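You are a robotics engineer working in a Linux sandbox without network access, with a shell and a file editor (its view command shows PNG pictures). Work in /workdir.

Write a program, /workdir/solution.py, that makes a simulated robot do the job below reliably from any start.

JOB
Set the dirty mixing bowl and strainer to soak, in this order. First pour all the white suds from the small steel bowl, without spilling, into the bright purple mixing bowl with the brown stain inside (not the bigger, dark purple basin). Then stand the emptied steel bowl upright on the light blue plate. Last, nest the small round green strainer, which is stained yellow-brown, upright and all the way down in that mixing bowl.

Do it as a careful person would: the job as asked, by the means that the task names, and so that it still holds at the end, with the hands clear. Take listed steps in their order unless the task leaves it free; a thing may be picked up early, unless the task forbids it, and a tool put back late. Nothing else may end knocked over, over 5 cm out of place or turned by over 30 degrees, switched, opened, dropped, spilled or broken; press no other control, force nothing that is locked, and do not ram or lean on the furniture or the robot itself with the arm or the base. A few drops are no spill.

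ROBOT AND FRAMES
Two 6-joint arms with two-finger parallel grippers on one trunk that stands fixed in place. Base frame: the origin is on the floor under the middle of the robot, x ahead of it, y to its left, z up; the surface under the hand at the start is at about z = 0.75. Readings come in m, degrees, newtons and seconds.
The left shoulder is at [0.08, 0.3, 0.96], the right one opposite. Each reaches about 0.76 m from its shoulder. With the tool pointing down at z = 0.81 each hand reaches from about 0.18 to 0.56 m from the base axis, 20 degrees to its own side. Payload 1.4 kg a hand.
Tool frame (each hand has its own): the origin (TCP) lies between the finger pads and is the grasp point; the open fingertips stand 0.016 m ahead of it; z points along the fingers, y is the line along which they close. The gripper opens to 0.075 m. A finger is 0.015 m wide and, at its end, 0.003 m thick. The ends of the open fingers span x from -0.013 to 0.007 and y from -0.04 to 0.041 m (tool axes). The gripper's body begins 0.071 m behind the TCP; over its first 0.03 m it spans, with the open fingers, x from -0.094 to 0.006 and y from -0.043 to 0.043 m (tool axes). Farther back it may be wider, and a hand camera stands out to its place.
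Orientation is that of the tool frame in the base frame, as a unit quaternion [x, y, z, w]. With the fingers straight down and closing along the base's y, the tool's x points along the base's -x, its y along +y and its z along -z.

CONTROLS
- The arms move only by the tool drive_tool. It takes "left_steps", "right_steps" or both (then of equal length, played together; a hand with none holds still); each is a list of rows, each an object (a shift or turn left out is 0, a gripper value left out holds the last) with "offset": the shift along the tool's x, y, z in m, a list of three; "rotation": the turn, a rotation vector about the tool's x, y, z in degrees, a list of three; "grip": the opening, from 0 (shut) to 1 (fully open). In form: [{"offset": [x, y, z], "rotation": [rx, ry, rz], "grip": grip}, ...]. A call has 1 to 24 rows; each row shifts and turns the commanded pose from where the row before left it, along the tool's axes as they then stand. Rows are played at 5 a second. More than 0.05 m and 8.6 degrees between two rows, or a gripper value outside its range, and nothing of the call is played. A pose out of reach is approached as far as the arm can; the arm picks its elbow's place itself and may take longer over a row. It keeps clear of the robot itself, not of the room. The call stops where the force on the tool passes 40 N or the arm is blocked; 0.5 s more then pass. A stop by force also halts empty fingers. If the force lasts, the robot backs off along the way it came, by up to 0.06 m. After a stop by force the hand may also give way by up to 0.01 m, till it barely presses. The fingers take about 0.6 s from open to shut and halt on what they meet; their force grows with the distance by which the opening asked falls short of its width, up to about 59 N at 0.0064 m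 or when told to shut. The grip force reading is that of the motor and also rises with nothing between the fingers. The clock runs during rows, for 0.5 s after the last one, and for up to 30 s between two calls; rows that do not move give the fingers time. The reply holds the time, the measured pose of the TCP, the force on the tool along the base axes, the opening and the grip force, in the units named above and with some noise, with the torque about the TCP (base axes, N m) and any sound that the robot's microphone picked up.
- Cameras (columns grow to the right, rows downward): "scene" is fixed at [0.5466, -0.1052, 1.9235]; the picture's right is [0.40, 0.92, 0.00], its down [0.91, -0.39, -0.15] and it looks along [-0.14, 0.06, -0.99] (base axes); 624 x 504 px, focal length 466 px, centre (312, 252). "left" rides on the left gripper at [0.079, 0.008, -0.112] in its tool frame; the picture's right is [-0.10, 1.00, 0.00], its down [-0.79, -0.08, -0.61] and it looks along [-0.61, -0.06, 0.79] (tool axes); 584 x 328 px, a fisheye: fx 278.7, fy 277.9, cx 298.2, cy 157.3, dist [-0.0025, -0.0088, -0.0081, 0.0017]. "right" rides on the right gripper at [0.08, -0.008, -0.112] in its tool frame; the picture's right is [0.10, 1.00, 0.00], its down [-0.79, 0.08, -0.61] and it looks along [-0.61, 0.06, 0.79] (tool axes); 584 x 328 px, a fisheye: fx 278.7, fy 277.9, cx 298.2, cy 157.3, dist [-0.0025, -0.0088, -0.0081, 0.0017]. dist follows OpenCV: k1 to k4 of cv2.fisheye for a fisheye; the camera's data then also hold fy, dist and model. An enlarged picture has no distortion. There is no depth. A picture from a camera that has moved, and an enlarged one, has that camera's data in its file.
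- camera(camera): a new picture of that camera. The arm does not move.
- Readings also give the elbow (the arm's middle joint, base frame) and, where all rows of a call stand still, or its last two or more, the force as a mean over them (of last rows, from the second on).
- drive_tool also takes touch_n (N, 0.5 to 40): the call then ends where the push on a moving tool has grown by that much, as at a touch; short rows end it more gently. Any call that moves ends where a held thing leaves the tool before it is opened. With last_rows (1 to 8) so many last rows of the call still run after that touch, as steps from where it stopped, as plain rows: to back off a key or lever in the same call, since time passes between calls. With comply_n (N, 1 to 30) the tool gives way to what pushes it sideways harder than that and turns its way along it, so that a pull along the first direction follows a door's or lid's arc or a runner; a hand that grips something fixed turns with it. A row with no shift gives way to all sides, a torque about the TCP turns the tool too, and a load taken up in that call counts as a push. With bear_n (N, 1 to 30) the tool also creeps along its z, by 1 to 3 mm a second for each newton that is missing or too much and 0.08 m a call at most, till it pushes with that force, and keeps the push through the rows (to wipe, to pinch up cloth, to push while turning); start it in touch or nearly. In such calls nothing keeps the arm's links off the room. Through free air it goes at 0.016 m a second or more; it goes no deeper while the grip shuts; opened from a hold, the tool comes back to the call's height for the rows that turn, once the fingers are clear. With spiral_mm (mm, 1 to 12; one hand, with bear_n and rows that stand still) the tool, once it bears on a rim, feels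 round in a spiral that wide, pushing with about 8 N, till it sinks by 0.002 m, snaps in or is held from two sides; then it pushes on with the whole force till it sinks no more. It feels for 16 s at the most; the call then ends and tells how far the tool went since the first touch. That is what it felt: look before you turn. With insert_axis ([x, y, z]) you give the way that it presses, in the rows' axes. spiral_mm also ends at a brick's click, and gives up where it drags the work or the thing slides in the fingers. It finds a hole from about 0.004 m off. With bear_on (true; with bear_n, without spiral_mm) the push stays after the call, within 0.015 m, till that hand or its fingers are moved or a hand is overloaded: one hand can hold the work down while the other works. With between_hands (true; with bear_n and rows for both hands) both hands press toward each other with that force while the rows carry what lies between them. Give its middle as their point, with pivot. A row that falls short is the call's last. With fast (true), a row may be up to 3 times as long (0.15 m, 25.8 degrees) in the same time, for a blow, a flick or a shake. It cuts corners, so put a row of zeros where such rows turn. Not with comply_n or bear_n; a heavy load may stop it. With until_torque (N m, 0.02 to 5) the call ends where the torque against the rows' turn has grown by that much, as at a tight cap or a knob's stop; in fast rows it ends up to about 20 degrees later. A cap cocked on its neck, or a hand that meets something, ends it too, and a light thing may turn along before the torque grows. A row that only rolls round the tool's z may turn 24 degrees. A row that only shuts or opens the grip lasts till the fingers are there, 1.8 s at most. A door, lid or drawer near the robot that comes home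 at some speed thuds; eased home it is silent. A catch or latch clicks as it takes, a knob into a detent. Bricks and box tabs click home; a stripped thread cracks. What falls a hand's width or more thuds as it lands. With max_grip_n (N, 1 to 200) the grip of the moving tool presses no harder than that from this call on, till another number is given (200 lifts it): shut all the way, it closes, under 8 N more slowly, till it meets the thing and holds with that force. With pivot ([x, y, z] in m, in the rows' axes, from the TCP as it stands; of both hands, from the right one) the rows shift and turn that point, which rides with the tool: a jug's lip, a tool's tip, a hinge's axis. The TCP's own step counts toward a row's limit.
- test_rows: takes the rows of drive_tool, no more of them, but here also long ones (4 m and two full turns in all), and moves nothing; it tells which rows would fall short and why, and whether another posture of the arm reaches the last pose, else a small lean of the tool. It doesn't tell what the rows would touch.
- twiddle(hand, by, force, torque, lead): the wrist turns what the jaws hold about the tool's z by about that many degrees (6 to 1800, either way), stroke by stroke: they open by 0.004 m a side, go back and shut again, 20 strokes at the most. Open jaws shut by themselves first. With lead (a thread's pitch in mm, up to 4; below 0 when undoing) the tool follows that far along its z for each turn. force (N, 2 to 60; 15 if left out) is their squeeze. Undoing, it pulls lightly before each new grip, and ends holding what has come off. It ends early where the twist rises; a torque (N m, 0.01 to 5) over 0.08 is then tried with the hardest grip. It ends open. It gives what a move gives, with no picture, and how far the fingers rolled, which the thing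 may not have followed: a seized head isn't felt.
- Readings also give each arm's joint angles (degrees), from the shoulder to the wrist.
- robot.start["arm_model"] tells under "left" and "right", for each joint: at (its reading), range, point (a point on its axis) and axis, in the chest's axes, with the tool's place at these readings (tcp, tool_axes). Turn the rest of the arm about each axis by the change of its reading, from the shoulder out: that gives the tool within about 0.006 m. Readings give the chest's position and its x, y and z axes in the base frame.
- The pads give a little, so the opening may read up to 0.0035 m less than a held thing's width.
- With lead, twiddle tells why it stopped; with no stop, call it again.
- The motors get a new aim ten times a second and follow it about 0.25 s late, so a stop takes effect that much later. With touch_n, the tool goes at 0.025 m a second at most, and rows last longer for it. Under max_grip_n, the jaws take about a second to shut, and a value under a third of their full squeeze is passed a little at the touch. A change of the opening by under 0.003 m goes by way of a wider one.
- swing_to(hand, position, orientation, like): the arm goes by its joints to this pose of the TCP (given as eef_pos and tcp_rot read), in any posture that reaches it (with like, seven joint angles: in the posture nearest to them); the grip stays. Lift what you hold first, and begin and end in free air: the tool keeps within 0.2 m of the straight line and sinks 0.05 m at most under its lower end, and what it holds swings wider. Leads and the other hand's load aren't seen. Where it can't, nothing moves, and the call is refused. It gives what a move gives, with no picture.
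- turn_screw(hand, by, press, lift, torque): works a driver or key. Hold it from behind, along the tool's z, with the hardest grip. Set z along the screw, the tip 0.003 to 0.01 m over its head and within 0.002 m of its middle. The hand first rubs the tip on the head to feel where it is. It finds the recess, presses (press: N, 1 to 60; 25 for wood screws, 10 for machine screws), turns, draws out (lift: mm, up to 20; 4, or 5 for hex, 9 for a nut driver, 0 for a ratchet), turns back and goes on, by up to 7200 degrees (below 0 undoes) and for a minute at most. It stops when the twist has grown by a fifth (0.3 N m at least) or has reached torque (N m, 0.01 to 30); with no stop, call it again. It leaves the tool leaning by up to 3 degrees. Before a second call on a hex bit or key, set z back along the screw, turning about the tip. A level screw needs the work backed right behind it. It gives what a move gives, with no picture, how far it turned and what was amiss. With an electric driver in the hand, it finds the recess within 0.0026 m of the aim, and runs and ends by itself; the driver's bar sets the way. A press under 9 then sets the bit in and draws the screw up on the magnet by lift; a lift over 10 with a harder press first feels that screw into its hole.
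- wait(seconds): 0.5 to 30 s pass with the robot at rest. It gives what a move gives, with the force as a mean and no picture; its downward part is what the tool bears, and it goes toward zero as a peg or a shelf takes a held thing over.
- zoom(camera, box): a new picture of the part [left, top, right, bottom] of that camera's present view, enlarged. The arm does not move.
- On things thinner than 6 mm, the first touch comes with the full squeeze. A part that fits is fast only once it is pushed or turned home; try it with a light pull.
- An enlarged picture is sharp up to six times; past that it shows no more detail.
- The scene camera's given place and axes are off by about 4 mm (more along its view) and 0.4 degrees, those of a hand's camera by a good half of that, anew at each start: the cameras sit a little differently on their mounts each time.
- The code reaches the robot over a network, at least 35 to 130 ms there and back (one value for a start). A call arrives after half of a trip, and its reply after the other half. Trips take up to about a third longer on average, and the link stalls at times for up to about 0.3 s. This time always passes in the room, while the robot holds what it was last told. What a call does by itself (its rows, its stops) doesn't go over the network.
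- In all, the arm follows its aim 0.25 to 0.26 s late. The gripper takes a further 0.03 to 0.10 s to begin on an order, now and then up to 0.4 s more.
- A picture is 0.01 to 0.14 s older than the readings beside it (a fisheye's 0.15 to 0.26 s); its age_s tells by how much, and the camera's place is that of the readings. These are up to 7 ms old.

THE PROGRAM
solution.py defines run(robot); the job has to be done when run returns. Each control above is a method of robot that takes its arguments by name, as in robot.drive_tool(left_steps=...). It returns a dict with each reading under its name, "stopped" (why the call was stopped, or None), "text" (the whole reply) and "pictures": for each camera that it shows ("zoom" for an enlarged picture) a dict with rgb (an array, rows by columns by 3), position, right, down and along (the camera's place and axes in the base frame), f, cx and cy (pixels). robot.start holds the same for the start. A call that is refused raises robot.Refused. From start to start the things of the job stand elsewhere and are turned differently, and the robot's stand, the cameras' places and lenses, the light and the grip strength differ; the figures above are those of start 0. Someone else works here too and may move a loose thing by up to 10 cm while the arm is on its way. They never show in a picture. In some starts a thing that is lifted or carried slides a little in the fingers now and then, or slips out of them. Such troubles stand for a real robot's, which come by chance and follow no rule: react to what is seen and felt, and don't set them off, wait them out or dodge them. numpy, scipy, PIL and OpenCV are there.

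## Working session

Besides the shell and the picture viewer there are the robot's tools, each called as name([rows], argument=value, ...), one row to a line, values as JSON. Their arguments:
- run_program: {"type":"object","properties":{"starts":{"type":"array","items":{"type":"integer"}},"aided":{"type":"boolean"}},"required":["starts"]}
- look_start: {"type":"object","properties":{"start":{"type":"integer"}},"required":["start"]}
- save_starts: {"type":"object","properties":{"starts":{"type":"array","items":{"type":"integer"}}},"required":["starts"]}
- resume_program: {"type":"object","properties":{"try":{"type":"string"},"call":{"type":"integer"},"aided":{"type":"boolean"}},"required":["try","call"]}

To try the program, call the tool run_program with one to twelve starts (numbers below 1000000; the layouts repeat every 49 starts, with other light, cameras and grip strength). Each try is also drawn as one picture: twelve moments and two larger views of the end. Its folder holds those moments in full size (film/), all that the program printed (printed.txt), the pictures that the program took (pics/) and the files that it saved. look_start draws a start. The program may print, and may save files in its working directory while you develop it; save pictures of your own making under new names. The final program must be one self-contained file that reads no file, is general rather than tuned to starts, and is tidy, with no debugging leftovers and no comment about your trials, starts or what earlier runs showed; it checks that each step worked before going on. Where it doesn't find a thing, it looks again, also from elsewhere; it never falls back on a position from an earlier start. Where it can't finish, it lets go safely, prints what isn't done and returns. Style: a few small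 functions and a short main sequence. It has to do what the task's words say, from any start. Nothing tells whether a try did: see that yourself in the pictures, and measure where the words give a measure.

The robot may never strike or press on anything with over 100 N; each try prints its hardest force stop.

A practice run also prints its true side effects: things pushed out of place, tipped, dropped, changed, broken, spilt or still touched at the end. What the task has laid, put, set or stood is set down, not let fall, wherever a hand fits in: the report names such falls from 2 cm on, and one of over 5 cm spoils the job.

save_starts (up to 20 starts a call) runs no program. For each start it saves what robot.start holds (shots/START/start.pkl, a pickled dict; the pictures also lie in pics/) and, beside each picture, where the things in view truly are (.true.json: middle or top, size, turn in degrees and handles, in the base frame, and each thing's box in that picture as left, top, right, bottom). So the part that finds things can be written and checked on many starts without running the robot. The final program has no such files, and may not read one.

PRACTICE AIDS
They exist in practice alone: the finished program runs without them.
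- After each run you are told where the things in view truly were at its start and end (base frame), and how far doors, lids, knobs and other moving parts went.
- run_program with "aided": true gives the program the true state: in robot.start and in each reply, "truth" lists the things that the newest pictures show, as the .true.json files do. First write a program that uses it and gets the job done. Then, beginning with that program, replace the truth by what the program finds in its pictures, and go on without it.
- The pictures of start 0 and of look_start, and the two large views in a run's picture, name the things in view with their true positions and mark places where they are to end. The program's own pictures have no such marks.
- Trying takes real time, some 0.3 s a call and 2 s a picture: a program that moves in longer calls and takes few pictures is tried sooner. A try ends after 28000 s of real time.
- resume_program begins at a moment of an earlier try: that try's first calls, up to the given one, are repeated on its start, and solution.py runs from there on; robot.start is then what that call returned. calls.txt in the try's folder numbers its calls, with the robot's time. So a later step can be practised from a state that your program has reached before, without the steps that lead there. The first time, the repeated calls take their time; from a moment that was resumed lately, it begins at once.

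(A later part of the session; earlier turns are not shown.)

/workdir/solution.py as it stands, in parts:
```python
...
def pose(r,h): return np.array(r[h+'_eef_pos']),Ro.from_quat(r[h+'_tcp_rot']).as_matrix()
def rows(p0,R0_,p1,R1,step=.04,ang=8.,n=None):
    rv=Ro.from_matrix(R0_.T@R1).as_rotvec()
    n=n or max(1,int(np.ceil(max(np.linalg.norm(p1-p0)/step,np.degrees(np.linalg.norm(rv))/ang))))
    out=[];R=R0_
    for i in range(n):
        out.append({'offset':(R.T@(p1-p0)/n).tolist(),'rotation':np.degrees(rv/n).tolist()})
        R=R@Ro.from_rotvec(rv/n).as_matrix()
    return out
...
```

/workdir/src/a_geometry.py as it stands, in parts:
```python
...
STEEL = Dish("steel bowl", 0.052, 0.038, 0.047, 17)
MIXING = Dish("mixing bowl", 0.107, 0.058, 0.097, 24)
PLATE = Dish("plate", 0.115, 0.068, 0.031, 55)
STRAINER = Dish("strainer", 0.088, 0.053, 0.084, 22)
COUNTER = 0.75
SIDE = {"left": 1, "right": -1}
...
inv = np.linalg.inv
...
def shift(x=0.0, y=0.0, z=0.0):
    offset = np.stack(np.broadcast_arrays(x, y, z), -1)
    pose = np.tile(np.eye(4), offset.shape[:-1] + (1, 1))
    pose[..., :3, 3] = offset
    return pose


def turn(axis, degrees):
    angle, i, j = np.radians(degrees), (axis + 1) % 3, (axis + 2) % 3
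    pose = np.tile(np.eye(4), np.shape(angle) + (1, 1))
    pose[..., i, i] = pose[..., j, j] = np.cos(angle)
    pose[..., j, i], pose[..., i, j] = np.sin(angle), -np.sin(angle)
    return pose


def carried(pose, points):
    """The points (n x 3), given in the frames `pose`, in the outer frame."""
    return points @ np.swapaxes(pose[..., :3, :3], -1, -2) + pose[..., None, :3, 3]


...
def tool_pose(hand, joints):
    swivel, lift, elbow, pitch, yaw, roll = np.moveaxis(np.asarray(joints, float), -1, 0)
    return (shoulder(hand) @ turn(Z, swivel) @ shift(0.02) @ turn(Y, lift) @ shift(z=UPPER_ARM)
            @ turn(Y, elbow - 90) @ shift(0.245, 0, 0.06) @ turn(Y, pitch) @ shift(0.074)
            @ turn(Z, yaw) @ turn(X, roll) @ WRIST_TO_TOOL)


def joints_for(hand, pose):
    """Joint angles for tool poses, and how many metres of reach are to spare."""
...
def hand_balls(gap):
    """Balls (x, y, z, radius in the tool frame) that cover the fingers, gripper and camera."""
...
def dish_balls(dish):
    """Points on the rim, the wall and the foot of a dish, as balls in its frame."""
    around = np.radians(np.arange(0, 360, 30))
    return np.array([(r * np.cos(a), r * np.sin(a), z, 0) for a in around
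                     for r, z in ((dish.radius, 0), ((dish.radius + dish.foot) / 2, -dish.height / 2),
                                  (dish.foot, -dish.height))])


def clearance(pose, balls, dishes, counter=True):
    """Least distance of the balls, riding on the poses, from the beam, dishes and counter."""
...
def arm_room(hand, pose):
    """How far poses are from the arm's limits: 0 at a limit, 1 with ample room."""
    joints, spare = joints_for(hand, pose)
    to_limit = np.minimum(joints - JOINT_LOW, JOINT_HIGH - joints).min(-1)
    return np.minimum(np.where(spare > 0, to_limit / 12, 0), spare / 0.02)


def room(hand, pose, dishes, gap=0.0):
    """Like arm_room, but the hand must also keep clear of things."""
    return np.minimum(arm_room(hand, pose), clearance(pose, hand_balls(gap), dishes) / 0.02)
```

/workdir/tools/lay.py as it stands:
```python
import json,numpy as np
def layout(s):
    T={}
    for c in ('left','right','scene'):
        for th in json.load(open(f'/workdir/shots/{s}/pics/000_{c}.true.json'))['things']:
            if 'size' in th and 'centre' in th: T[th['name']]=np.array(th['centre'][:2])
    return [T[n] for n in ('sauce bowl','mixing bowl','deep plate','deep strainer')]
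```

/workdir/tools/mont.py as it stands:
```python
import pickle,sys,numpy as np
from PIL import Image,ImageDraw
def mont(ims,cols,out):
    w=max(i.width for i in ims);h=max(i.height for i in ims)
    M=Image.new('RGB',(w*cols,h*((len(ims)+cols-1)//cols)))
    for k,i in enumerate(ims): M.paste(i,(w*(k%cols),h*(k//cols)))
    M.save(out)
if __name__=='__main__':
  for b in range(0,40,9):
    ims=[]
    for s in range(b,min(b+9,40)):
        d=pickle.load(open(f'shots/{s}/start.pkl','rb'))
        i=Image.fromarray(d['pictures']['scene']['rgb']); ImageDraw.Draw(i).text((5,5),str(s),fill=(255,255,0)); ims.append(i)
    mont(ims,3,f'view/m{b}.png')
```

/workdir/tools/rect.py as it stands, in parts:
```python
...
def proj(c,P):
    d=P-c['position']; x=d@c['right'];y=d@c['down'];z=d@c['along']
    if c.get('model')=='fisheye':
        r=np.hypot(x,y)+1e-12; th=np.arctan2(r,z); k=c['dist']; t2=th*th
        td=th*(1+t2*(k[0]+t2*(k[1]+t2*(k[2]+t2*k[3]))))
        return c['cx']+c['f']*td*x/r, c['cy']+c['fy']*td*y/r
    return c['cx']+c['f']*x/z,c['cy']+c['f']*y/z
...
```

```bash
cd /workdir; cat > src/b_motion.py <<'E'


# ---------------------------------------------------------------- moving the arms

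DENSE = np.linspace(0, 1, 121)


def apart(a, b):
    """Distance (m) and angle (degrees) between poses."""
    step = inv(a) @ b
    cosine = (np.trace(step[..., :3, :3], axis1=-2, axis2=-1) - 1) / 2
    return np.linalg.norm(step[..., :3, 3], axis=-1), np.degrees(np.arccos(np.clip(cosine, -1, 1)))


def straight(start, goal):
    """Closely spaced poses on the straight line from one pose to another."""
    turn_by = Rotation.from_matrix(start[:3, :3].T @ goal[:3, :3]).as_rotvec()
    path = shift(*(start[:3, 3] + np.outer(DENSE, goal[:3, 3] - start[:3, 3])).T)
    path[:, :3, :3] = start[:3, :3] @ Rotation.from_rotvec(np.outer(DENSE, turn_by)).as_matrix()
    return path


def rows_along(path, speed, spin):
    """Rows for drive_tool that ease along a path at up to `speed` m/s and `spin` degrees/s."""
    length, angle = apart(path[:-1], path[1:])
    effort = np.r_[0, np.cumsum(5 * np.maximum(length / speed, angle / spin))]
    time = np.linspace(0, 1, int(1.3 * effort[-1]) + 3)
    eased = time - 0.3 * np.sin(2 * np.pi * time) / (2 * np.pi)
    poses = path[np.round(np.interp(eased * effort[-1], effort, np.arange(len(path)))).astype(int)]
    poses[0], poses[-1] = path[0], path[-1]
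    return [{"offset": step[:3, 3].tolist(),
             "rotation": Rotation.from_matrix(step[:3, :3]).as_rotvec(degrees=True).tolist()}
            for step in inv(poses[:-1]) @ poses[1:]]


class Arm:
    def __init__(self, robot, hand):
        self.robot, self.hand = robot, hand
        self.read(robot.start)

    def read(self, reply):
        self.pose = shift(*reply[f"{self.hand}_eef_pos"])
        self.pose[:3, :3] = Rotation.from_quat(reply[f"{self.hand}_tcp_rot"]).as_matrix()
        self.gap = reply[f"{self.hand}_finger_gap"]
        self.reply = reply

    def drive(self, rows, **options):
        for first in range(0, len(rows), 24):
            reply = self.robot.drive_tool(**{f"{self.hand}_steps": rows[first:first + 24]}, **options)
            self.read(reply)
            if reply["stopped"]:
                print('STOPPED', reply['stopped'])
                return False
        return True

    def follow(self, path, speed=0.18, spin=32):
        return self.drive(rows_along(np.concatenate([[self.pose], path]), speed, spin))

    def move(self, goal, speed=0.08, within=0.002, tries=3):
        """Go straight to a pose and make up for what the soft joints fall short."""
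        for _ in range(tries):
            if not self.follow(straight(self.pose, goal), speed):
                return False
            distance, angle = apart(self.pose, goal)
            if distance < within and angle < 2:
                break
        return True

    def open(self, gap):
        self.drive([{"grip": gap / 0.075}, {}])

    def route(self, goal, dishes, balls):
        """Path by the joints to a pose, arched as high as it takes to pass over the dishes."""
        start, end = joints_for(self.hand, np.array([self.pose, goal]))[0]
        arch = np.sin(np.pi * DENSE)[:, None] * [0, -1, 0, 0, 0, 0]
        paths = tool_pose(self.hand, [start + np.outer(DENSE, end - start) + k * arch for k in (0, 6, 12, 20, 30)])
        free = clearance(paths[:, 12:-12:4], balls, dishes).min(-1)
        return paths[np.argmax(np.minimum(free, 0.04))]
E
cat > exp/dbg.py <<'E'

import pickle
np.set_printoptions(precision=4,suppress=True,linewidth=200)
NAMES={'sauce bowl':STEEL,'mixing bowl':MIXING,'deep plate':PLATE,'deep strainer':STRAINER}
LOG=[]
def truth(r):
    return {NAMES[t['name']]:t for t in r.get('truth',[]) if t['name'] in NAMES}
def say(a,tag,d=None):
    r=a.reply;h=a.hand
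    t=truth(r).get(d)
    print(f"{tag} t={r['clock']} {h} p={a.pose[:3,3]} gap={a.gap} gf={r[h+'_gripper_force']} F={r[h+'_ft_force']} q={joints_for(h,a.pose)[0].round()}", (t['centre'],t['tilt'],t['foot_top_z']) if t else '', [l for l in r['text'].split('\n') if 'sound' in l or 'hear' in l])
def snap(a,tag,cam=None,**extra):
    r=a.robot.camera(camera=cam or a.hand)
    LOG.append(dict(tag=tag,hand=a.hand,pose=a.pose.copy(),gap=a.gap,pic=r['pictures'][cam or a.hand],truth=r.get('truth'),**extra)); return r
def dump(): pickle.dump(LOG,open('log.pkl','wb'))
E
cat > exp/e3.py <<'E'
PARK=[0,-55,140,45,0,0]
BET=np.array([15,25,37])
YAW=np.arange(0,360,10)
def holds(d,depth=.009,bet=BET):
    return np.array([shift(d.radius-.002)@turn(Y,180+d.lean)@shift(z=depth)@turn(Z,f)@turn(Y,-b) for f in (90,-90) for b in bet])
def stand(d,c,dz=0): return shift(c[0],c[1],COUNTER+d.height+dz)@turn(Z,YAW)
def without(W,*ds): return {k:v for k,v in W.items() if k not in ds}
def best(sc): return np.unravel_index(sc.argmax(),sc.shape)
def run(robot):
    try: main(robot)
    finally: dump()
def main(robot):
    A={h:Arm(robot,h) for h in SIDE}; L,R=A['left'],A['right']
    W={d:np.array(t['centre'][:2]) for d,t in truth(robot.start).items()}
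    for a in A.values():
        a.move(shift(z=.05)@a.pose,tries=1); a.follow(a.route(tool_pose(a.hand,PARK),W,hand_balls(.075))); say(a,'park')
    r=snap(R,'parked','scene'); W={d:np.array(t['centre'][:2]) for d,t in truth(r).items()}
    G=holds(STEEL,bet=[37]); T=stand(STEEL,W[STEEL])[None]@G[:,None]; o=without(W,STEEL)
    sc=np.minimum(room('right',T,o,.05),room('right',T@shift(z=-.06),o,.05))
    g,y=best(np.minimum(sc,.7)+.1*arm_room('right',T)); G=G[g]; T=T[g,y]; print(g,YAW[y],sc[g,y])
    R.open(.05)
    R.follow(R.route(shift(z=.02)@T@shift(z=-.06),W,hand_balls(.05))); say(R,'pre',STEEL); snap(R,'pre')
    R.move(T@shift(z=-.035)); say(R,'mid',STEEL); snap(R,'mid')
    R.move(T,.04); say(R,'in',STEEL); snap(R,'in')
    R.open(0); say(R,'shut',STEEL); r=snap(R,'shut'); print(r['truth'])
    R.move(shift(z=.03)@R.pose,.04,tries=1); say(R,'lift',STEEL); snap(R,'lift')
    R.move(shift(z=.135)@T,.08,tries=1); say(R,'lift2',STEEL)
    c=W[MIXING]; TH=DENSE*110; z=np.interp(TH,[0,50],[.92,.875])
    P=shift(c[0],c[1],0)@turn(Z,YAW)[:,None]@shift(-.015,0,z)@turn(Y,TH)@shift(-.052)@turn(Z,180)@G
    sc=room('right',P[:,::15],o).min(-1); y=sc.argmax(); print('pour',YAW[y],sc[y]); P=P[y]
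    path=straight(R.pose@inv(G),P[0]@inv(G))@G; print('path room',room('right',path,o).min())
    R.follow(path,.1); say(R,'over',STEEL); snap(R,'over'); snap(R,'over','scene')
    for k in range(4):
        R.follow(P[30*k:30*k+31],.05,14); r=snap(R,'pour%d'%k); R.reply={**R.reply,**r}; say(R,'pour',STEEL)
    R.read(robot.wait(seconds=2)); r=snap(R,'poured'); print(r['truth']); snap(R,'poured','scene')
    R.follow(P[::-1]); say(R,'back',STEEL); snap(R,'back')
    # hand-over
    H=shift(.45,0,.97); GR=holds(STEEL,bet=[37])
    for yaw in YAW:
        TR=H@turn(Z,yaw)@G; TL=H@turn(Z,yaw+180)@GR
        if arm_room('right',TR)>1 and arm_room('left',TL).max()>1:
            bl=hand_balls(.05);br=hand_balls(0)
            print(yaw,arm_room('right',TR),arm_room('left',TL),[(np.linalg.norm(carried(t,bl[:,:3])[:,None]-carried(TR,br[:,:3]),axis=-1)-bl[:,3,None]-br[:,3]).min() for t in TL])
    R.move(shift(z=.03)@R.pose,tries=1)
    yaw=270 if arm_room('right',H@turn(Z,270)@G)>.5 else 130
    TR=H@turn(Z,yaw)@G; TL=H@turn(Z,yaw+180)@GR; k=arm_room('left',TL).argmax(); TL=TL[k]; GL=GR[k]
    R.follow(R.route(TR,o,hand_balls(0))); R.move(TR); say(R,'offer',STEEL); snap(R,'offer')
    L.open(.04)
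    L.follow(L.route(TL@shift(z=-.07),o,hand_balls(.04))); say(L,'pre',STEEL); snap(L,'hpre')
    L.move(TL@shift(z=-.035)); say(L,'mid',STEEL); snap(L,'hmid')
    L.move(TL,.04); say(L,'in',STEEL); snap(L,'hin'); snap(L,'hin','scene')
    L.open(0); say(L,'shut',STEEL); snap(L,'hshut')
    R.open(.03); say(R,'open',STEEL); R.move(R.pose@shift(z=-.06),tries=1); say(R,'off',STEEL); snap(L,'hgot')
    R.follow(R.route(tool_pose('right',PARK),o,hand_balls(.03)))
    T=stand(STEEL,W[PLATE],.006)@GL; o2=without(W,STEEL,PLATE)
    sc=np.minimum(room('left',T,o2,.02),room('left',shift(z=.06)@T,o2,.02)); y=(np.minimum(sc,1)+.1*arm_room('left',T)).argmax(); T=T[y]; print('place',YAW[y],sc[y])
    L.follow(L.route(shift(z=.09)@T,o,np.vstack([hand_balls(0),np.c_[carried(inv(GL),dish_balls(STEEL)[:,:3]),np.zeros(36)]]))); say(L,'hover',STEEL); snap(L,'phover')
    L.move(shift(z=.03)@T); say(L,'low',STEEL); snap(L,'plow')
    L.move(T,.03); say(L,'down',STEEL); snap(L,'pdown')
    L.open(.03); say(L,'open',STEEL); L.move(L.pose@shift(z=-.06),tries=1); r=snap(L,'poff'); L.reply={**L.reply,**r}; say(L,'off',STEEL)
    L.move(shift(z=.05)@L.pose,tries=1)
    L.follow(L.route(tool_pose('left',PARK),W,hand_balls(.03)))
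    r=snap(R,'parked2','scene'); W={d:np.array(t['centre'][:2]) for d,t in truth(r).items()}
    # strainer
    d=STRAINER; G=holds(d,.007,[0,20]); tips=np.array([0,15,30.]); o=without(W,d); opts=[]
    for h in SIDE:
        T=stand(d,W[d])[None,:,None]@shift(d.radius)@turn(Y,tips)@shift(-d.radius)@G[:,None,None]
        sc=np.minimum(room(h,T,o,.045),room(h,T@shift(z=-.06),o,.045))
        sc=np.minimum(sc,1.2)-.005*tips+.05*arm_room(h,T); i=best(sc); opts.append((sc[i],h,i,T[i]))
    s,h,i,T=max(opts,key=lambda o:o[0]); print('strainer',s,h,i); a=A[h]; G=G[i[0]]
    a.open(.045)
    a.follow(a.route(shift(z=.02)@T@shift(z=-.06),W,hand_balls(.05))); say(a,'pre',d); snap(a,'spre')
    a.move(T@shift(z=-.035)); say(a,'mid',d); snap(a,'smid')
    a.move(T,.04); say(a,'in',d); snap(a,'sin')
    a.open(0); r=snap(a,'sshut'); a.reply={**a.reply,**r}; say(a,'shut',d)
    q=joints_for(h,a.pose)[0]; a.follow(tool_pose(h,q+np.outer(DENSE,[0,-12,0,0,0,0]))); r=snap(a,'slift'); a.reply={**a.reply,**r}; say(a,'lift',d)
    T=stand(d,W[MIXING],.004)@G; o2=without(W,d,MIXING)
    sc=np.minimum(room(h,T,o2,.01),room(h,shift(z=.12)@T,o2,.01)); y=(np.minimum(sc,1)+.1*arm_room(h,T)).argmax(); T=T[y]; print('nest',YAW[y],sc[y])
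    a.follow(a.route(shift(z=.125)@T,o,np.vstack([hand_balls(0),np.c_[carried(inv(G),dish_balls(d)[:,:3]),np.zeros(36)]]))); r=snap(a,'nhover'); a.reply={**a.reply,**r}; say(a,'hover',d); snap(a,'nhover','scene')
    for dz in (.05,.02,.01,0):
        a.move(shift(z=dz)@T,.04,tries=2); r=snap(a,'n%d'%(dz*1000)); a.reply={**a.reply,**r}; say(a,'down',d); print(truth(r)[MIXING])
    a.open(.012); r=snap(a,'nopen'); a.reply={**a.reply,**r}; say(a,'open',d); print(truth(r)[MIXING])
    a.move(a.pose@shift(z=-.06),.04,tries=1); r=snap(a,'noff'); a.reply={**a.reply,**r}; say(a,'off',d); print(truth(r)[MIXING])
    a.follow(a.route(tool_pose(h,PARK),W,hand_balls(.03))); snap(a,'end','scene')
E
cat src/a_geometry.py src/b_motion.py exp/dbg.py exp/e3.py > solution.py; python3 -c "
exec(open('solution.py').read())
print(tool_pose('left',PARK)); print(holds(STEEL,bet=[0]))"
```

```text
[[-0.6428  0.      0.766   0.2584]
 [ 0.      1.      0.      0.3   ]
 [-0.766   0.     -0.6428  1.0044]
 [ 0.      0.      0.      1.    ]]
[[[-0.      0.9563 -0.2924  0.0474]
  [ 1.      0.      0.      0.    ]
  [ 0.     -0.2924 -0.9563 -0.0086]
  [ 0.      0.      0.      1.    ]]

 [[-0.     -0.9563 -0.2924  0.0474]
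  [-1.      0.      0.      0.    ]
  [ 0.      0.2924 -0.9563 -0.0086]
  [ 0.      0.      0.      1.    ]]]
```

run_program(starts=[0], aided=true)

```text
start 0: the program ran to its end; ended at 134 s after 109 calls; force stops 0; side effects: none; picture: runs/006_start0/film.png
truly, at the start (base frame, m): sauce bowl middle [0.506, -0.24, 0.773], turned -48.0 degrees; mixing bowl middle [0.459, -0.01, 0.799], turned 101.0 degrees; deep plate middle [0.387, 0.318, 0.765], turned 80.0 degrees; deep strainer middle [0.726, -0.035, 0.792], turned 109.0 degrees; purple bowl top [0.459, -0.01, 0.754], turned 101.0 degrees; rinsing basin middle [0.425, 0.655, 0.803], turned -90.0 degrees
truly, at the end (base frame, m): sauce bowl middle [0.396, 0.319, 0.777], turned -100.0 degrees; mixing bowl middle [0.442, -0.032, 0.799], turned 101.0 degrees; deep plate middle [0.387, 0.318, 0.765], turned 80.0 degrees; deep strainer middle [0.441, -0.032, 0.796], turned 167.0 degrees; purple bowl top [0.442, -0.032, 0.754], turned 101.0 degrees
6555 -0.0765  0.8285] gap=0.0451 gf=0.0 F=[-2.0, 0.0, 1.5] q=[ 20.  58.  63.  20. -14.  82.] ([0.726, -0.035, 0.792], 0, [0.75, 0.834]) []
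shut t=109.1 right p=[ 0.6555 -0.0766  0.8283] gap=0.0022 gf=58.9 F=[-2.0, -0.1, 1.7] q=[ 20.  58.  63.  20. -14.  82.] ([0.726, -0.031, 0.808], 12, [0.746, 0.869]) []
lift t=110.9 right p=[ 0.6655 -0.0742  0.9329] gap=0.0022 gf=59.3 F=[0.1, 0.5, -2.6] q=[ 20.  48.  63.  20. -14.  82.] ([0.737, -0.027, 0.923], 21, [0.851, 0.995]) []
nest 270 3.165176038769518
hover t=114.5 right p=[ 0.4643 -0.0949  0.961 ] gap=0.0022 gf=58.8 F=[8.6, 3.0, -0.1] q=[20. 23. 85. 44. 12. 27.] ([0.462, -0.018, 0.921], 2, [0.875, 0.968]) []
down t=119.1 right p=[ 0.4558 -0.0929  0.8769] gap=0.002 gf=58.9 F=[-7.5, -3.4, 0.0] q=[21. 27. 98. 28. 12. 27.] ([0.451, -0.016, 0.833], 4, [0.783, 0.883]) []
{'name': 'mixing bowl', 'centre': [0.459, -0.01, 0.799], 'size': [0.214, 0.214, 0.097], 'yaw': 101.0, 'tilt': 0, 'foot_top_z': [0.75, 0.847]}
down t=121.9 right p=[ 0.4602 -0.0925  0.8523] gap=0.002 gf=58.7 F=[-4.9, -0.8, -1.0] q=[ 20.  30. 101.  22.  12.  27.] ([0.456, -0.015, 0.809], 3, [0.76, 0.857]) []
{'name': 'mixing bowl', 'centre': [0.459, -0.01, 0.799], 'size': [0.214, 0.214, 0.097], 'yaw': 101.0, 'tilt': 0, 'foot_top_z': [0.75, 0.847]}
down t=124.2 right p=[ 0.4615 -0.0925  0.8436] gap=0.002 gf=58.9 F=[0.3, 0.6, 2.8] q=[ 20.  30. 102.  20.  12.  27.] ([0.457, -0.014, 0.801], 2, [0.754, 0.847]) []
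{'name': 'mixing bowl', 'centre': [0.458, -0.012, 0.8], 'size': [0.214, 0.214, 0.097], 'yaw': 102.0, 'tilt': 2, 'foot_top_z': [0.748, 0.852]}
down t=126.8 right p=[ 0.4623 -0.091   0.8409] gap=0.002 gf=59.7 F=[-7.5, -2.6, 9.3] q=[ 20.  31. 102.  19.  13.  27.] ([0.458, -0.012, 0.801], 1, [0.756, 0.846]) []
{'name': 'mixing bowl', 'centre': [0.458, -0.012, 0.8], 'size': [0.214, 0.214, 0.097], 'yaw': 102.0, 'tilt': 2, 'foot_top_z': [0.748, 0.853]}
open t=128.0 right p=[ 0.4616 -0.0921  0.8341] gap=0.012 gf=0.0 F=[-1.2, 0.2, 5.6] q=[ 20.  32. 102.  18.  13.  27.] ([0.457, -0.014, 0.806], 7, [0.754, 0.858]) []
{'name': 'mixing bowl', 'centre': [0.456, -0.015, 0.806], 'size': [0.214, 0.214, 0.097], 'yaw': 104.0, 'tilt': 9, 'foot_top_z': [0.738, 0.874]}
off t=130.8 right p=[ 0.4337 -0.1162  0.8626] gap=0.012 gf=0.1 F=[2.7, 2.4, -0.8] q=[ 19.  25. 105.  27.  13.  25.] ([0.441, -0.032, 0.796], 0, [0.754, 0.838]) []
{'name': 'mixing bowl', 'centre': [0.442, -0.032, 0.799], 'size': [0.214, 0.214, 0.097], 'yaw': 101.0, 'tilt': 0, 'foot_top_z': [0.75, 0.847]}
```

```bash
cd /workdir; head -42 runs/006_start0/printed.txt | cut -c1-330 | sed "s/'size': [^]]*\], //g"
```

```text
park t=4.7 left p=[0.2589 0.3011 1.0093] gap=0.075 gf=0.1 F=[1.2, 2.3, 3.5] q=[  1. -56. 140.  45.  -1.   1.]  []
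park t=9.4 right p=[ 0.2587 -0.301   1.008 ] gap=0.075 gf=0.0 F=[0.1, -0.4, 1.6] q=[ -0. -55. 140.  45.   0.  -0.]  []
1 280 0.8049046433443844
pre t=13.6 right p=[ 0.4791 -0.3053  0.8554] gap=0.0501 gf=0.0 F=[-3.3, 1.4, 1.4] q=[-10.  21. 115.  11.  25.  -6.] ([0.506, -0.24, 0.773], 0, [0.75, 0.797]) []
mid t=17.1 right p=[ 0.4962 -0.2984  0.8145] gap=0.0501 gf=0.1 F=[0.1, -0.4, 1.5] q=[ -8.  29. 115.   3.  24.  -5.] ([0.506, -0.24, 0.773], 0, [0.75, 0.797]) []
in t=21.0 right p=[ 0.5169 -0.2869  0.7886] gap=0.0501 gf=0.1 F=[0.8, -0.7, 1.2] q=[ -6.  36. 110.  -0.  23.  -3.] ([0.506, -0.24, 0.773], 0, [0.75, 0.797]) []
shut t=22.4 right p=[ 0.5171 -0.2869  0.7889] gap=0.0053 gf=58.6 F=[1.3, -0.4, 0.3] q=[ -6.  36. 110.  -0.  23.  -3.] ([0.51, -0.243, 0.774], 1, [0.749, 0.798]) []
[{'name': 'sauce bowl', 'centre': [0.51, -0.243, 0.774], 'yaw': -52.0, 'tilt': 1, 'foot_top_z': [0.749, 0.798]}, {'name': 'mixing bowl', 'centre': [0.459, -0.01, 0.799], 'yaw': 101.0, 'tilt': 0, 'foot_top_z': [0.75, 0.847]}, {'name': 'deep plate', 'centre': [0.387, 0.
lift t=24.2 right p=[ 0.5056 -0.2861  0.8013] gap=0.0053 gf=58.9 F=[2.4, -1.0, -4.0] q=[ -6.  34. 110.   5.  23.  -3.] ([0.498, -0.243, 0.786], 4, [0.757, 0.814]) []
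lift2 t=26.9 right p=[ 0.5125 -0.2892  0.9202] gap=0.0045 gf=59.0 F=[-4.4, 0.9, -4.1] q=[-6. 21. 99. 26. 22. -4.] ([0.506, -0.242, 0.9], 1, [0.876, 0.925]) []
pour 130 1.4632800499308505
path room 2.4918012694036316
over t=30.3 right p=[ 0.5348 -0.1003  0.9243] gap=0.0045 gf=59.1 F=[-6.1, -1.7, -1.7] q=[ 15.  36.  75.  36.  26. -11.] ([0.509, -0.066, 0.903], 2, [0.878, 0.929]) []
pour t=34.2 right p=[ 0.526  -0.0912  0.9256] gap=0.0045 gf=59.3 F=[7.4, 2.4, 0.2] q=[ 25.  30.  84.  30.   2. -18.] ([0.505, -0.068, 0.886], 25, [0.835, 0.937]) []
pour t=37.8 right p=[ 0.5114 -0.0684  0.9547] gap=0.0042 gf=59.0 F=[4.2, 1.8, 0.1] q=[ 38.  25.  94.  15. -28. -27.] ([0.507, -0.059, 0.903], 54, [0.833, 0.972]) []
pour t=41.5 right p=[ 0.4845 -0.036   0.9853] gap=0.0042 gf=59.5 F=[1.9, 1.6, 1.1] q=[ 50.  27. 101.  -6. -55. -46.] ([0.499, -0.043, 0.935], 83, [0.864, 1.006]) []
pour t=45.3 right p=[ 0.4523 -0.0052  0.9681] gap=0.0042 gf=59.3 F=[-1.4, -3.2, 1.6] q=[  57.   46.  108.  -71.  -70. -100.] ([0.48, -0.028, 0.929], 111, [0.855, 1.002]) []
[{'name': 'sauce bowl', 'centre': [0.48, -0.028, 0.929], 'yaw': 77.0, 'tilt': 111, 'foot_top_z': [0.855, 1.002]}, {'name': 'mixing bowl', 'centre': [0.459, -0.01, 0.799], 'yaw': 101.0, 'tilt': 0, 'foot_top_z': [0.75, 0.847]}, {'name': 'deep plate', 'centre': [0.387, 0
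back t=53.3 right p=[ 0.5303 -0.0936  0.9125] gap=0.0042 gf=58.8 F=[-5.2, -0.4, -0.9] q=[ 16.  37.  76.  35.  27. -11.] ([0.503, -0.057, 0.892], 1, [0.867, 0.917]) []
220 1.68784630538795 [ 2.8566 -6.388 ] [np.float64(0.01993427445805087), np.float64(0.03514627336409711)]
230 2.9225797990930147 [ 3.9758 -5.778 ] [np.float64(0.019934274458050814), np.float64(0.03514627336409707)]
240 4.003466346422523 [ 4.6351 -5.0469] [np.float64(0.01993427445805082), np.float64(0.0351462733640971)]
250 4.577118522481158 [ 4.9637 -4.2058] [np.float64(0.019934274458050828), np.float64(0.035146273364097085)]
260 4.945310149795106 [ 5.1271 -3.266 ] [np.float64(0.01993427445805085), np.float64(0.035146273364097085)]
270 5.12377345942313 [ 5.1238 -2.2379] [np.float64(0.01993427445805085), np.float64(0.0351462733640971)]
280 5.127062304286945 [ 4.9453 -1.1307] [np.float64(0.019934274458050856), np.float64(0.0351462733640971)]
290 4.963729715493188 [ 4.5771 -2.475 ] [np.float64(0.01993427445805089), np.float64(0.03514627336409711)]
300 4.635124871893439 [ 4.0035 -1.3961] [np.float64(0.019934274458050884), np.float64(0.035146273364097126)]
310 3.9758330132445203 [ 2.9226 -0.1989] [np.float64(0.019934274458050828), np.float64(0.035146273364097085)]
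320 2.856589624740796 [1.6878 1.0684] [np.float64(0.01993427445805082), np.float64(0.035146273364097085)]
330 1.634003686392285 [0.4129 2.3314] [np.float64(0.01993427445805082), np.float64(0.03514627336409707)]
offer t=58.2 right p=[ 0.4497 -0.0475  0.9609] gap=0.0042 gf=58.2 F=[3.5, 1.1, -0.4] q=[32. 15. 99. 26. -7. 36.] ([0.453, -0.005, 0.938], 1, [0.913, 0.963]) []
pre t=62.3 left p=[0.4064 0.0659 1.0138] gap=0.04 gf=0.1 F=[-2.9, 2.0, -2.1] q=[-34.   4.  99.  37.   8. -37.] ([0.453, -0.005, 0.938], 1, [0.913, 0.963]) []
mid t=65.7 left p=[0.4298 0.0553 0.9885] gap=0.04 gf=0.1 F=[0.4, -0.8, 1.4] q=[-33.  10.  99.  31.   7. -36.] ([0.452, -0.004, 0.938], 1, [0.913, 0.963]) []
in t=69.0 left p=[0.4517 0.0482 0.9612] gap=0.04 gf=0.1 F=[2.2, -1.5, 1.3] q=[-32.  16.  98.  27.   7. -35.] ([0.452, -0.004, 0.938], 1, [0.913, 0.963]) []
shut t=70.2 left p=[0.4542 0.0507 0.9611] gap=0.0036 gf=59.0 F=[-2.4, 1.4, 0.4] q=[-32.  16.  98.  27.   8. -36.] ([0.454, -0.004, 0.939], 2, [0.913, 0.964]) []
open t=71.4 right p=[ 0.4491 -0.0463  0.9611] gap=0.0302 gf=0.1 F=[1.9, 1.7, -0.4] q=[33. 15. 99. 27. -8. 36.] ([0.452, -0.004, 0.938], 2, [0.913, 0.964]) []
off t=73.1 right p=[ 0.4174 -0.0592  1.0113] gap=0.0302 gf=0.1 F=[-0.5, -0.3, -1.6] q=[34.  6. 99. 34. -8. 36.] ([0.451, -0.004, 0.938], 2, [0.913, 0.964]) []
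place 60 1.3241834218864381
hover t=79.8 left p=[0.4254 0.3612 0.8883] gap=0.0034 gf=58.3 F=[-2.9, -3.6, 0.9] q=[ 22.  19. 107.  40. -38.  43.] ([0.402, 0.321, 0.863], 6, [0.832, 0.894]) []
low t=83.7 left p=[0.411  0.3592 0.8235] gap=0.0034 gf=59.6 F=[-0.6, -0.4, -0.2] q=[ 23.  24. 117.  25. -38.  42.] ([0.389, 0.317, 0.8], 5, [0.771, 0.829]) []
down t=88.4 left p=[0.417  0.3605 0.799 ] gap=0.0034 gf=59.5 F=[-1.0, -0.2, 6.9] q=[ 23.  28. 119.  18. -39.  42.] ([0.395, 0.32, 0.779], 4, [0.751, 0.807]) []
```

View /workdir/runs/006_start0/film.png

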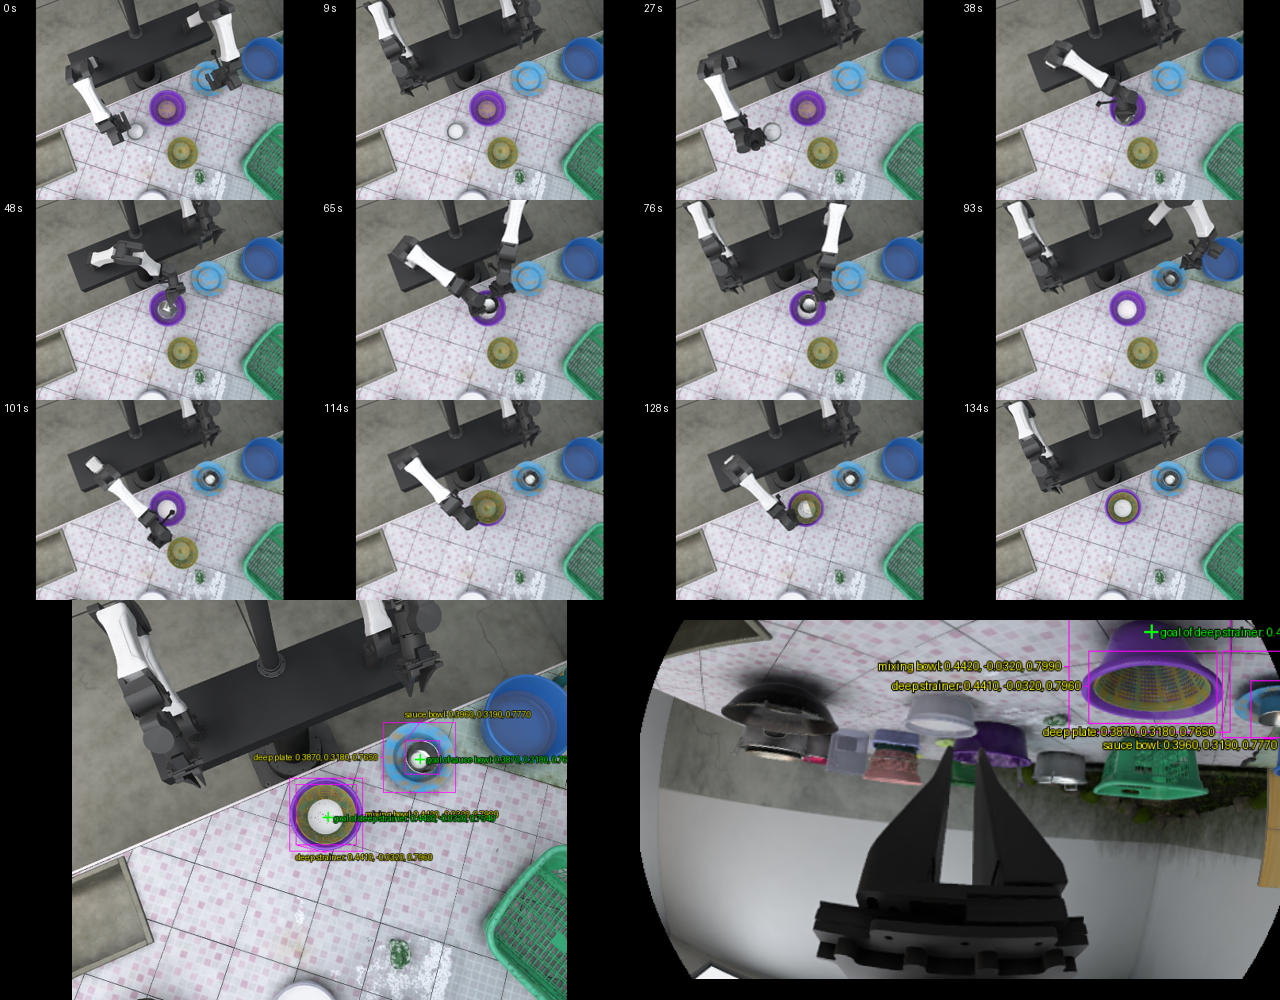

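```bash
cd /workdir; cat > tools/show.py <<'E'
import sys,pickle,numpy as np;sys.path.insert(0,'tools')
from mont import *
run=sys.argv[1]; cols=int(sys.argv[2]); tags=sys.argv[3:]
L=pickle.load(open(f'runs/{run}/log.pkl','rb')); ims=[]
for e in L:
    if e['tag'] in tags and e['pic'].get('model')=='fisheye':
        i=Image.fromarray(e['pic']['rgb']); ImageDraw.Draw(i).text((4,4),e['tag'],fill=(255,255,0)); ims.append(i)
mont(ims,cols,'view/a.png')
E
python3 tools/show.py 006_start0 3 pre mid lift over pour0 pour1 pour2 back hpre hgot phover poff spre slift nhover n10 nopen noff
```

```text
(no output)
```

View /workdir/view/a.png

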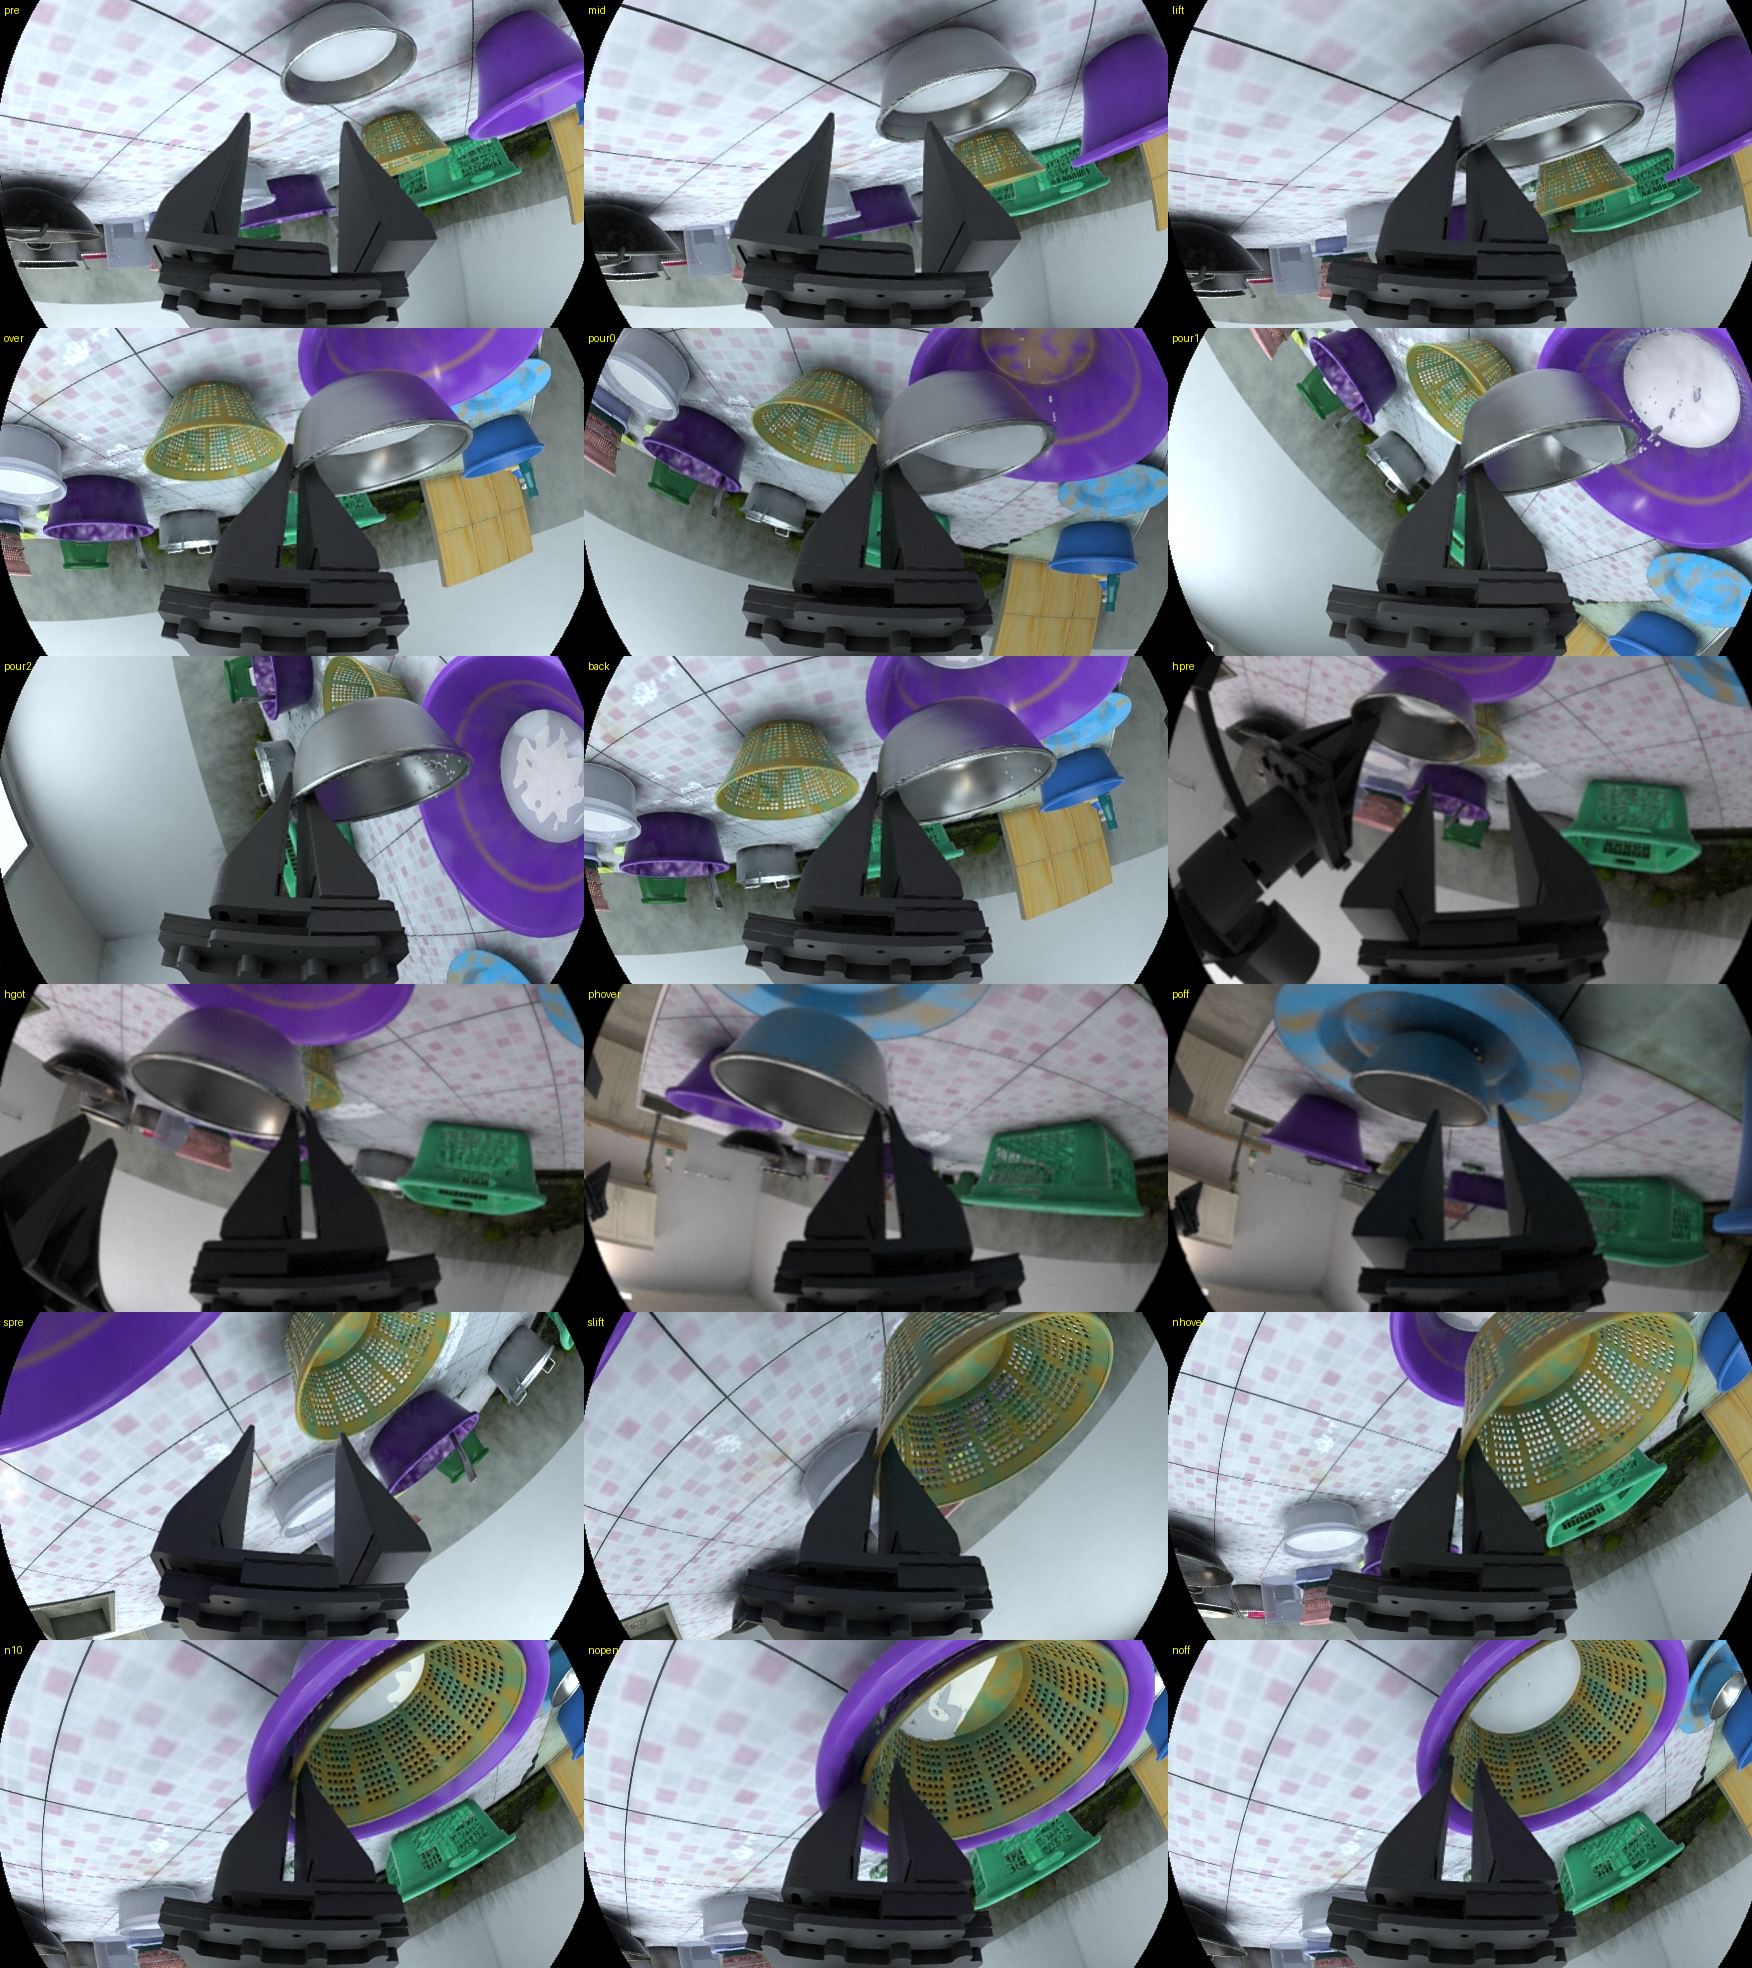

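```bash
cd /workdir; cat > tools/col.py <<'E'
import sys,pickle,json;sys.path+=['src','tools','exp']
import numpy as np,cv2
from rect import proj
from lay import layout
np.set_printoptions(precision=2,suppress=True,linewidth=200)
def bal(rgb):
    im=rgb.astype('f4')/255; px=im.reshape(-1,3)[::7]; mx=px.max(1); sat=1-px.min(1)/(mx+1e-6)
    ok=(sat<.25)&(mx>np.percentile(mx,55)); w=np.median(px[ok],0); return im/w,w
out={}; W=[]
a=np.radians(np.arange(0,360,6))
for s in range(49):
    d=pickle.load(open(f'shots/{s}/start.pkl','rb')); c=d['pictures']['scene']; im,w=bal(c['rgb']); W.append(np.r_[w,bal(d['pictures']['left']['rgb'])[1],bal(d['pictures']['right']['rgb'])[1]])
    hsv=cv2.cvtColor(im,cv2.COLOR_RGB2HSV); L=layout(s)
    for n,p,r,z in (('mix',L[1],.09,.84),('plate',L[2],.098,.778),('str',L[3],.072,.82),('basin',[.44,.655],.08,.8),('out',L[3],.13,.75)):
        u,v=proj(c,np.c_[p[0]+r*np.cos(a),p[1]+r*np.sin(a),z+0*a]); ok=(u>0)&(u<623)&(v>0)&(v<503)
        x=hsv[v[ok].astype(int),u[ok].astype(int)]
        if n!='out': x=x[(x[:,1]>.2)&(x[:,2]>.3)]
        if len(x)>15: out.setdefault(n,[]).append(np.percentile(x,[10,50,90],axis=0).T.ravel())
for n,v in out.items(): print(n,'H10,50,90 S V\n',np.percentile(v,[0,50,100],axis=0))
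print(np.percentile(W,[0,50,100],axis=0))
E
python3 tools/col.py
```

```text
mix H10,50,90 S V
 [[265.7  268.44 270.64   0.32   0.55   0.66   0.56   0.68   0.8 ]
 [268.02 269.84 272.66   0.58   0.68   0.71   0.69   0.8    0.91]
 [269.88 271.38 282.91   0.67   0.7    0.73   0.77   0.89   1.1 ]]
plate H10,50,90 S V
 [[ 51.87 199.28 200.59   0.22   0.34   0.45   0.55   0.82   0.92]
 [197.3  200.1  201.48   0.27   0.46   0.6    0.81   0.95   1.03]
 [199.54 201.33 203.12   0.37   0.57   0.69   0.92   1.07   1.14]]
str H10,50,90 S V
 [[45.77 54.55 67.43  0.22  0.37  0.49  0.45  0.58  0.71]
 [48.16 58.62 80.03  0.3   0.43  0.57  0.51  0.64  0.78]
 [52.05 64.26 95.63  0.39  0.47  0.65  0.57  0.72  0.85]]
basin H10,50,90 S V
 [[205.11 213.54 216.69   0.25   0.35   0.48   0.52   0.6    0.65]
 [213.62 216.83 218.58   0.45   0.52   0.63   0.59   0.71   0.76]
 [216.54 217.95 220.32   0.5    0.75   0.79   0.69   0.79   0.91]]
out H10,50,90 S V
 [[ 33.2  107.4  283.62   0.01   0.02   0.04   0.5    0.92   1.01]
 [112.72 173.09 329.9    0.01   0.02   0.06   0.87   0.98   1.07]
 [155.58 218.2  344.87   0.02   0.04   0.6    0.93   1.02   1.11]]
[[0.66 0.65 0.66 0.45 0.48 0.47 0.51 0.49 0.46]
 [0.79 0.79 0.83 0.76 0.77 0.81 0.82 0.83 0.87]
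 [0.93 0.95 0.99 1.   1.   1.   1.   1.   1.  ]]
```

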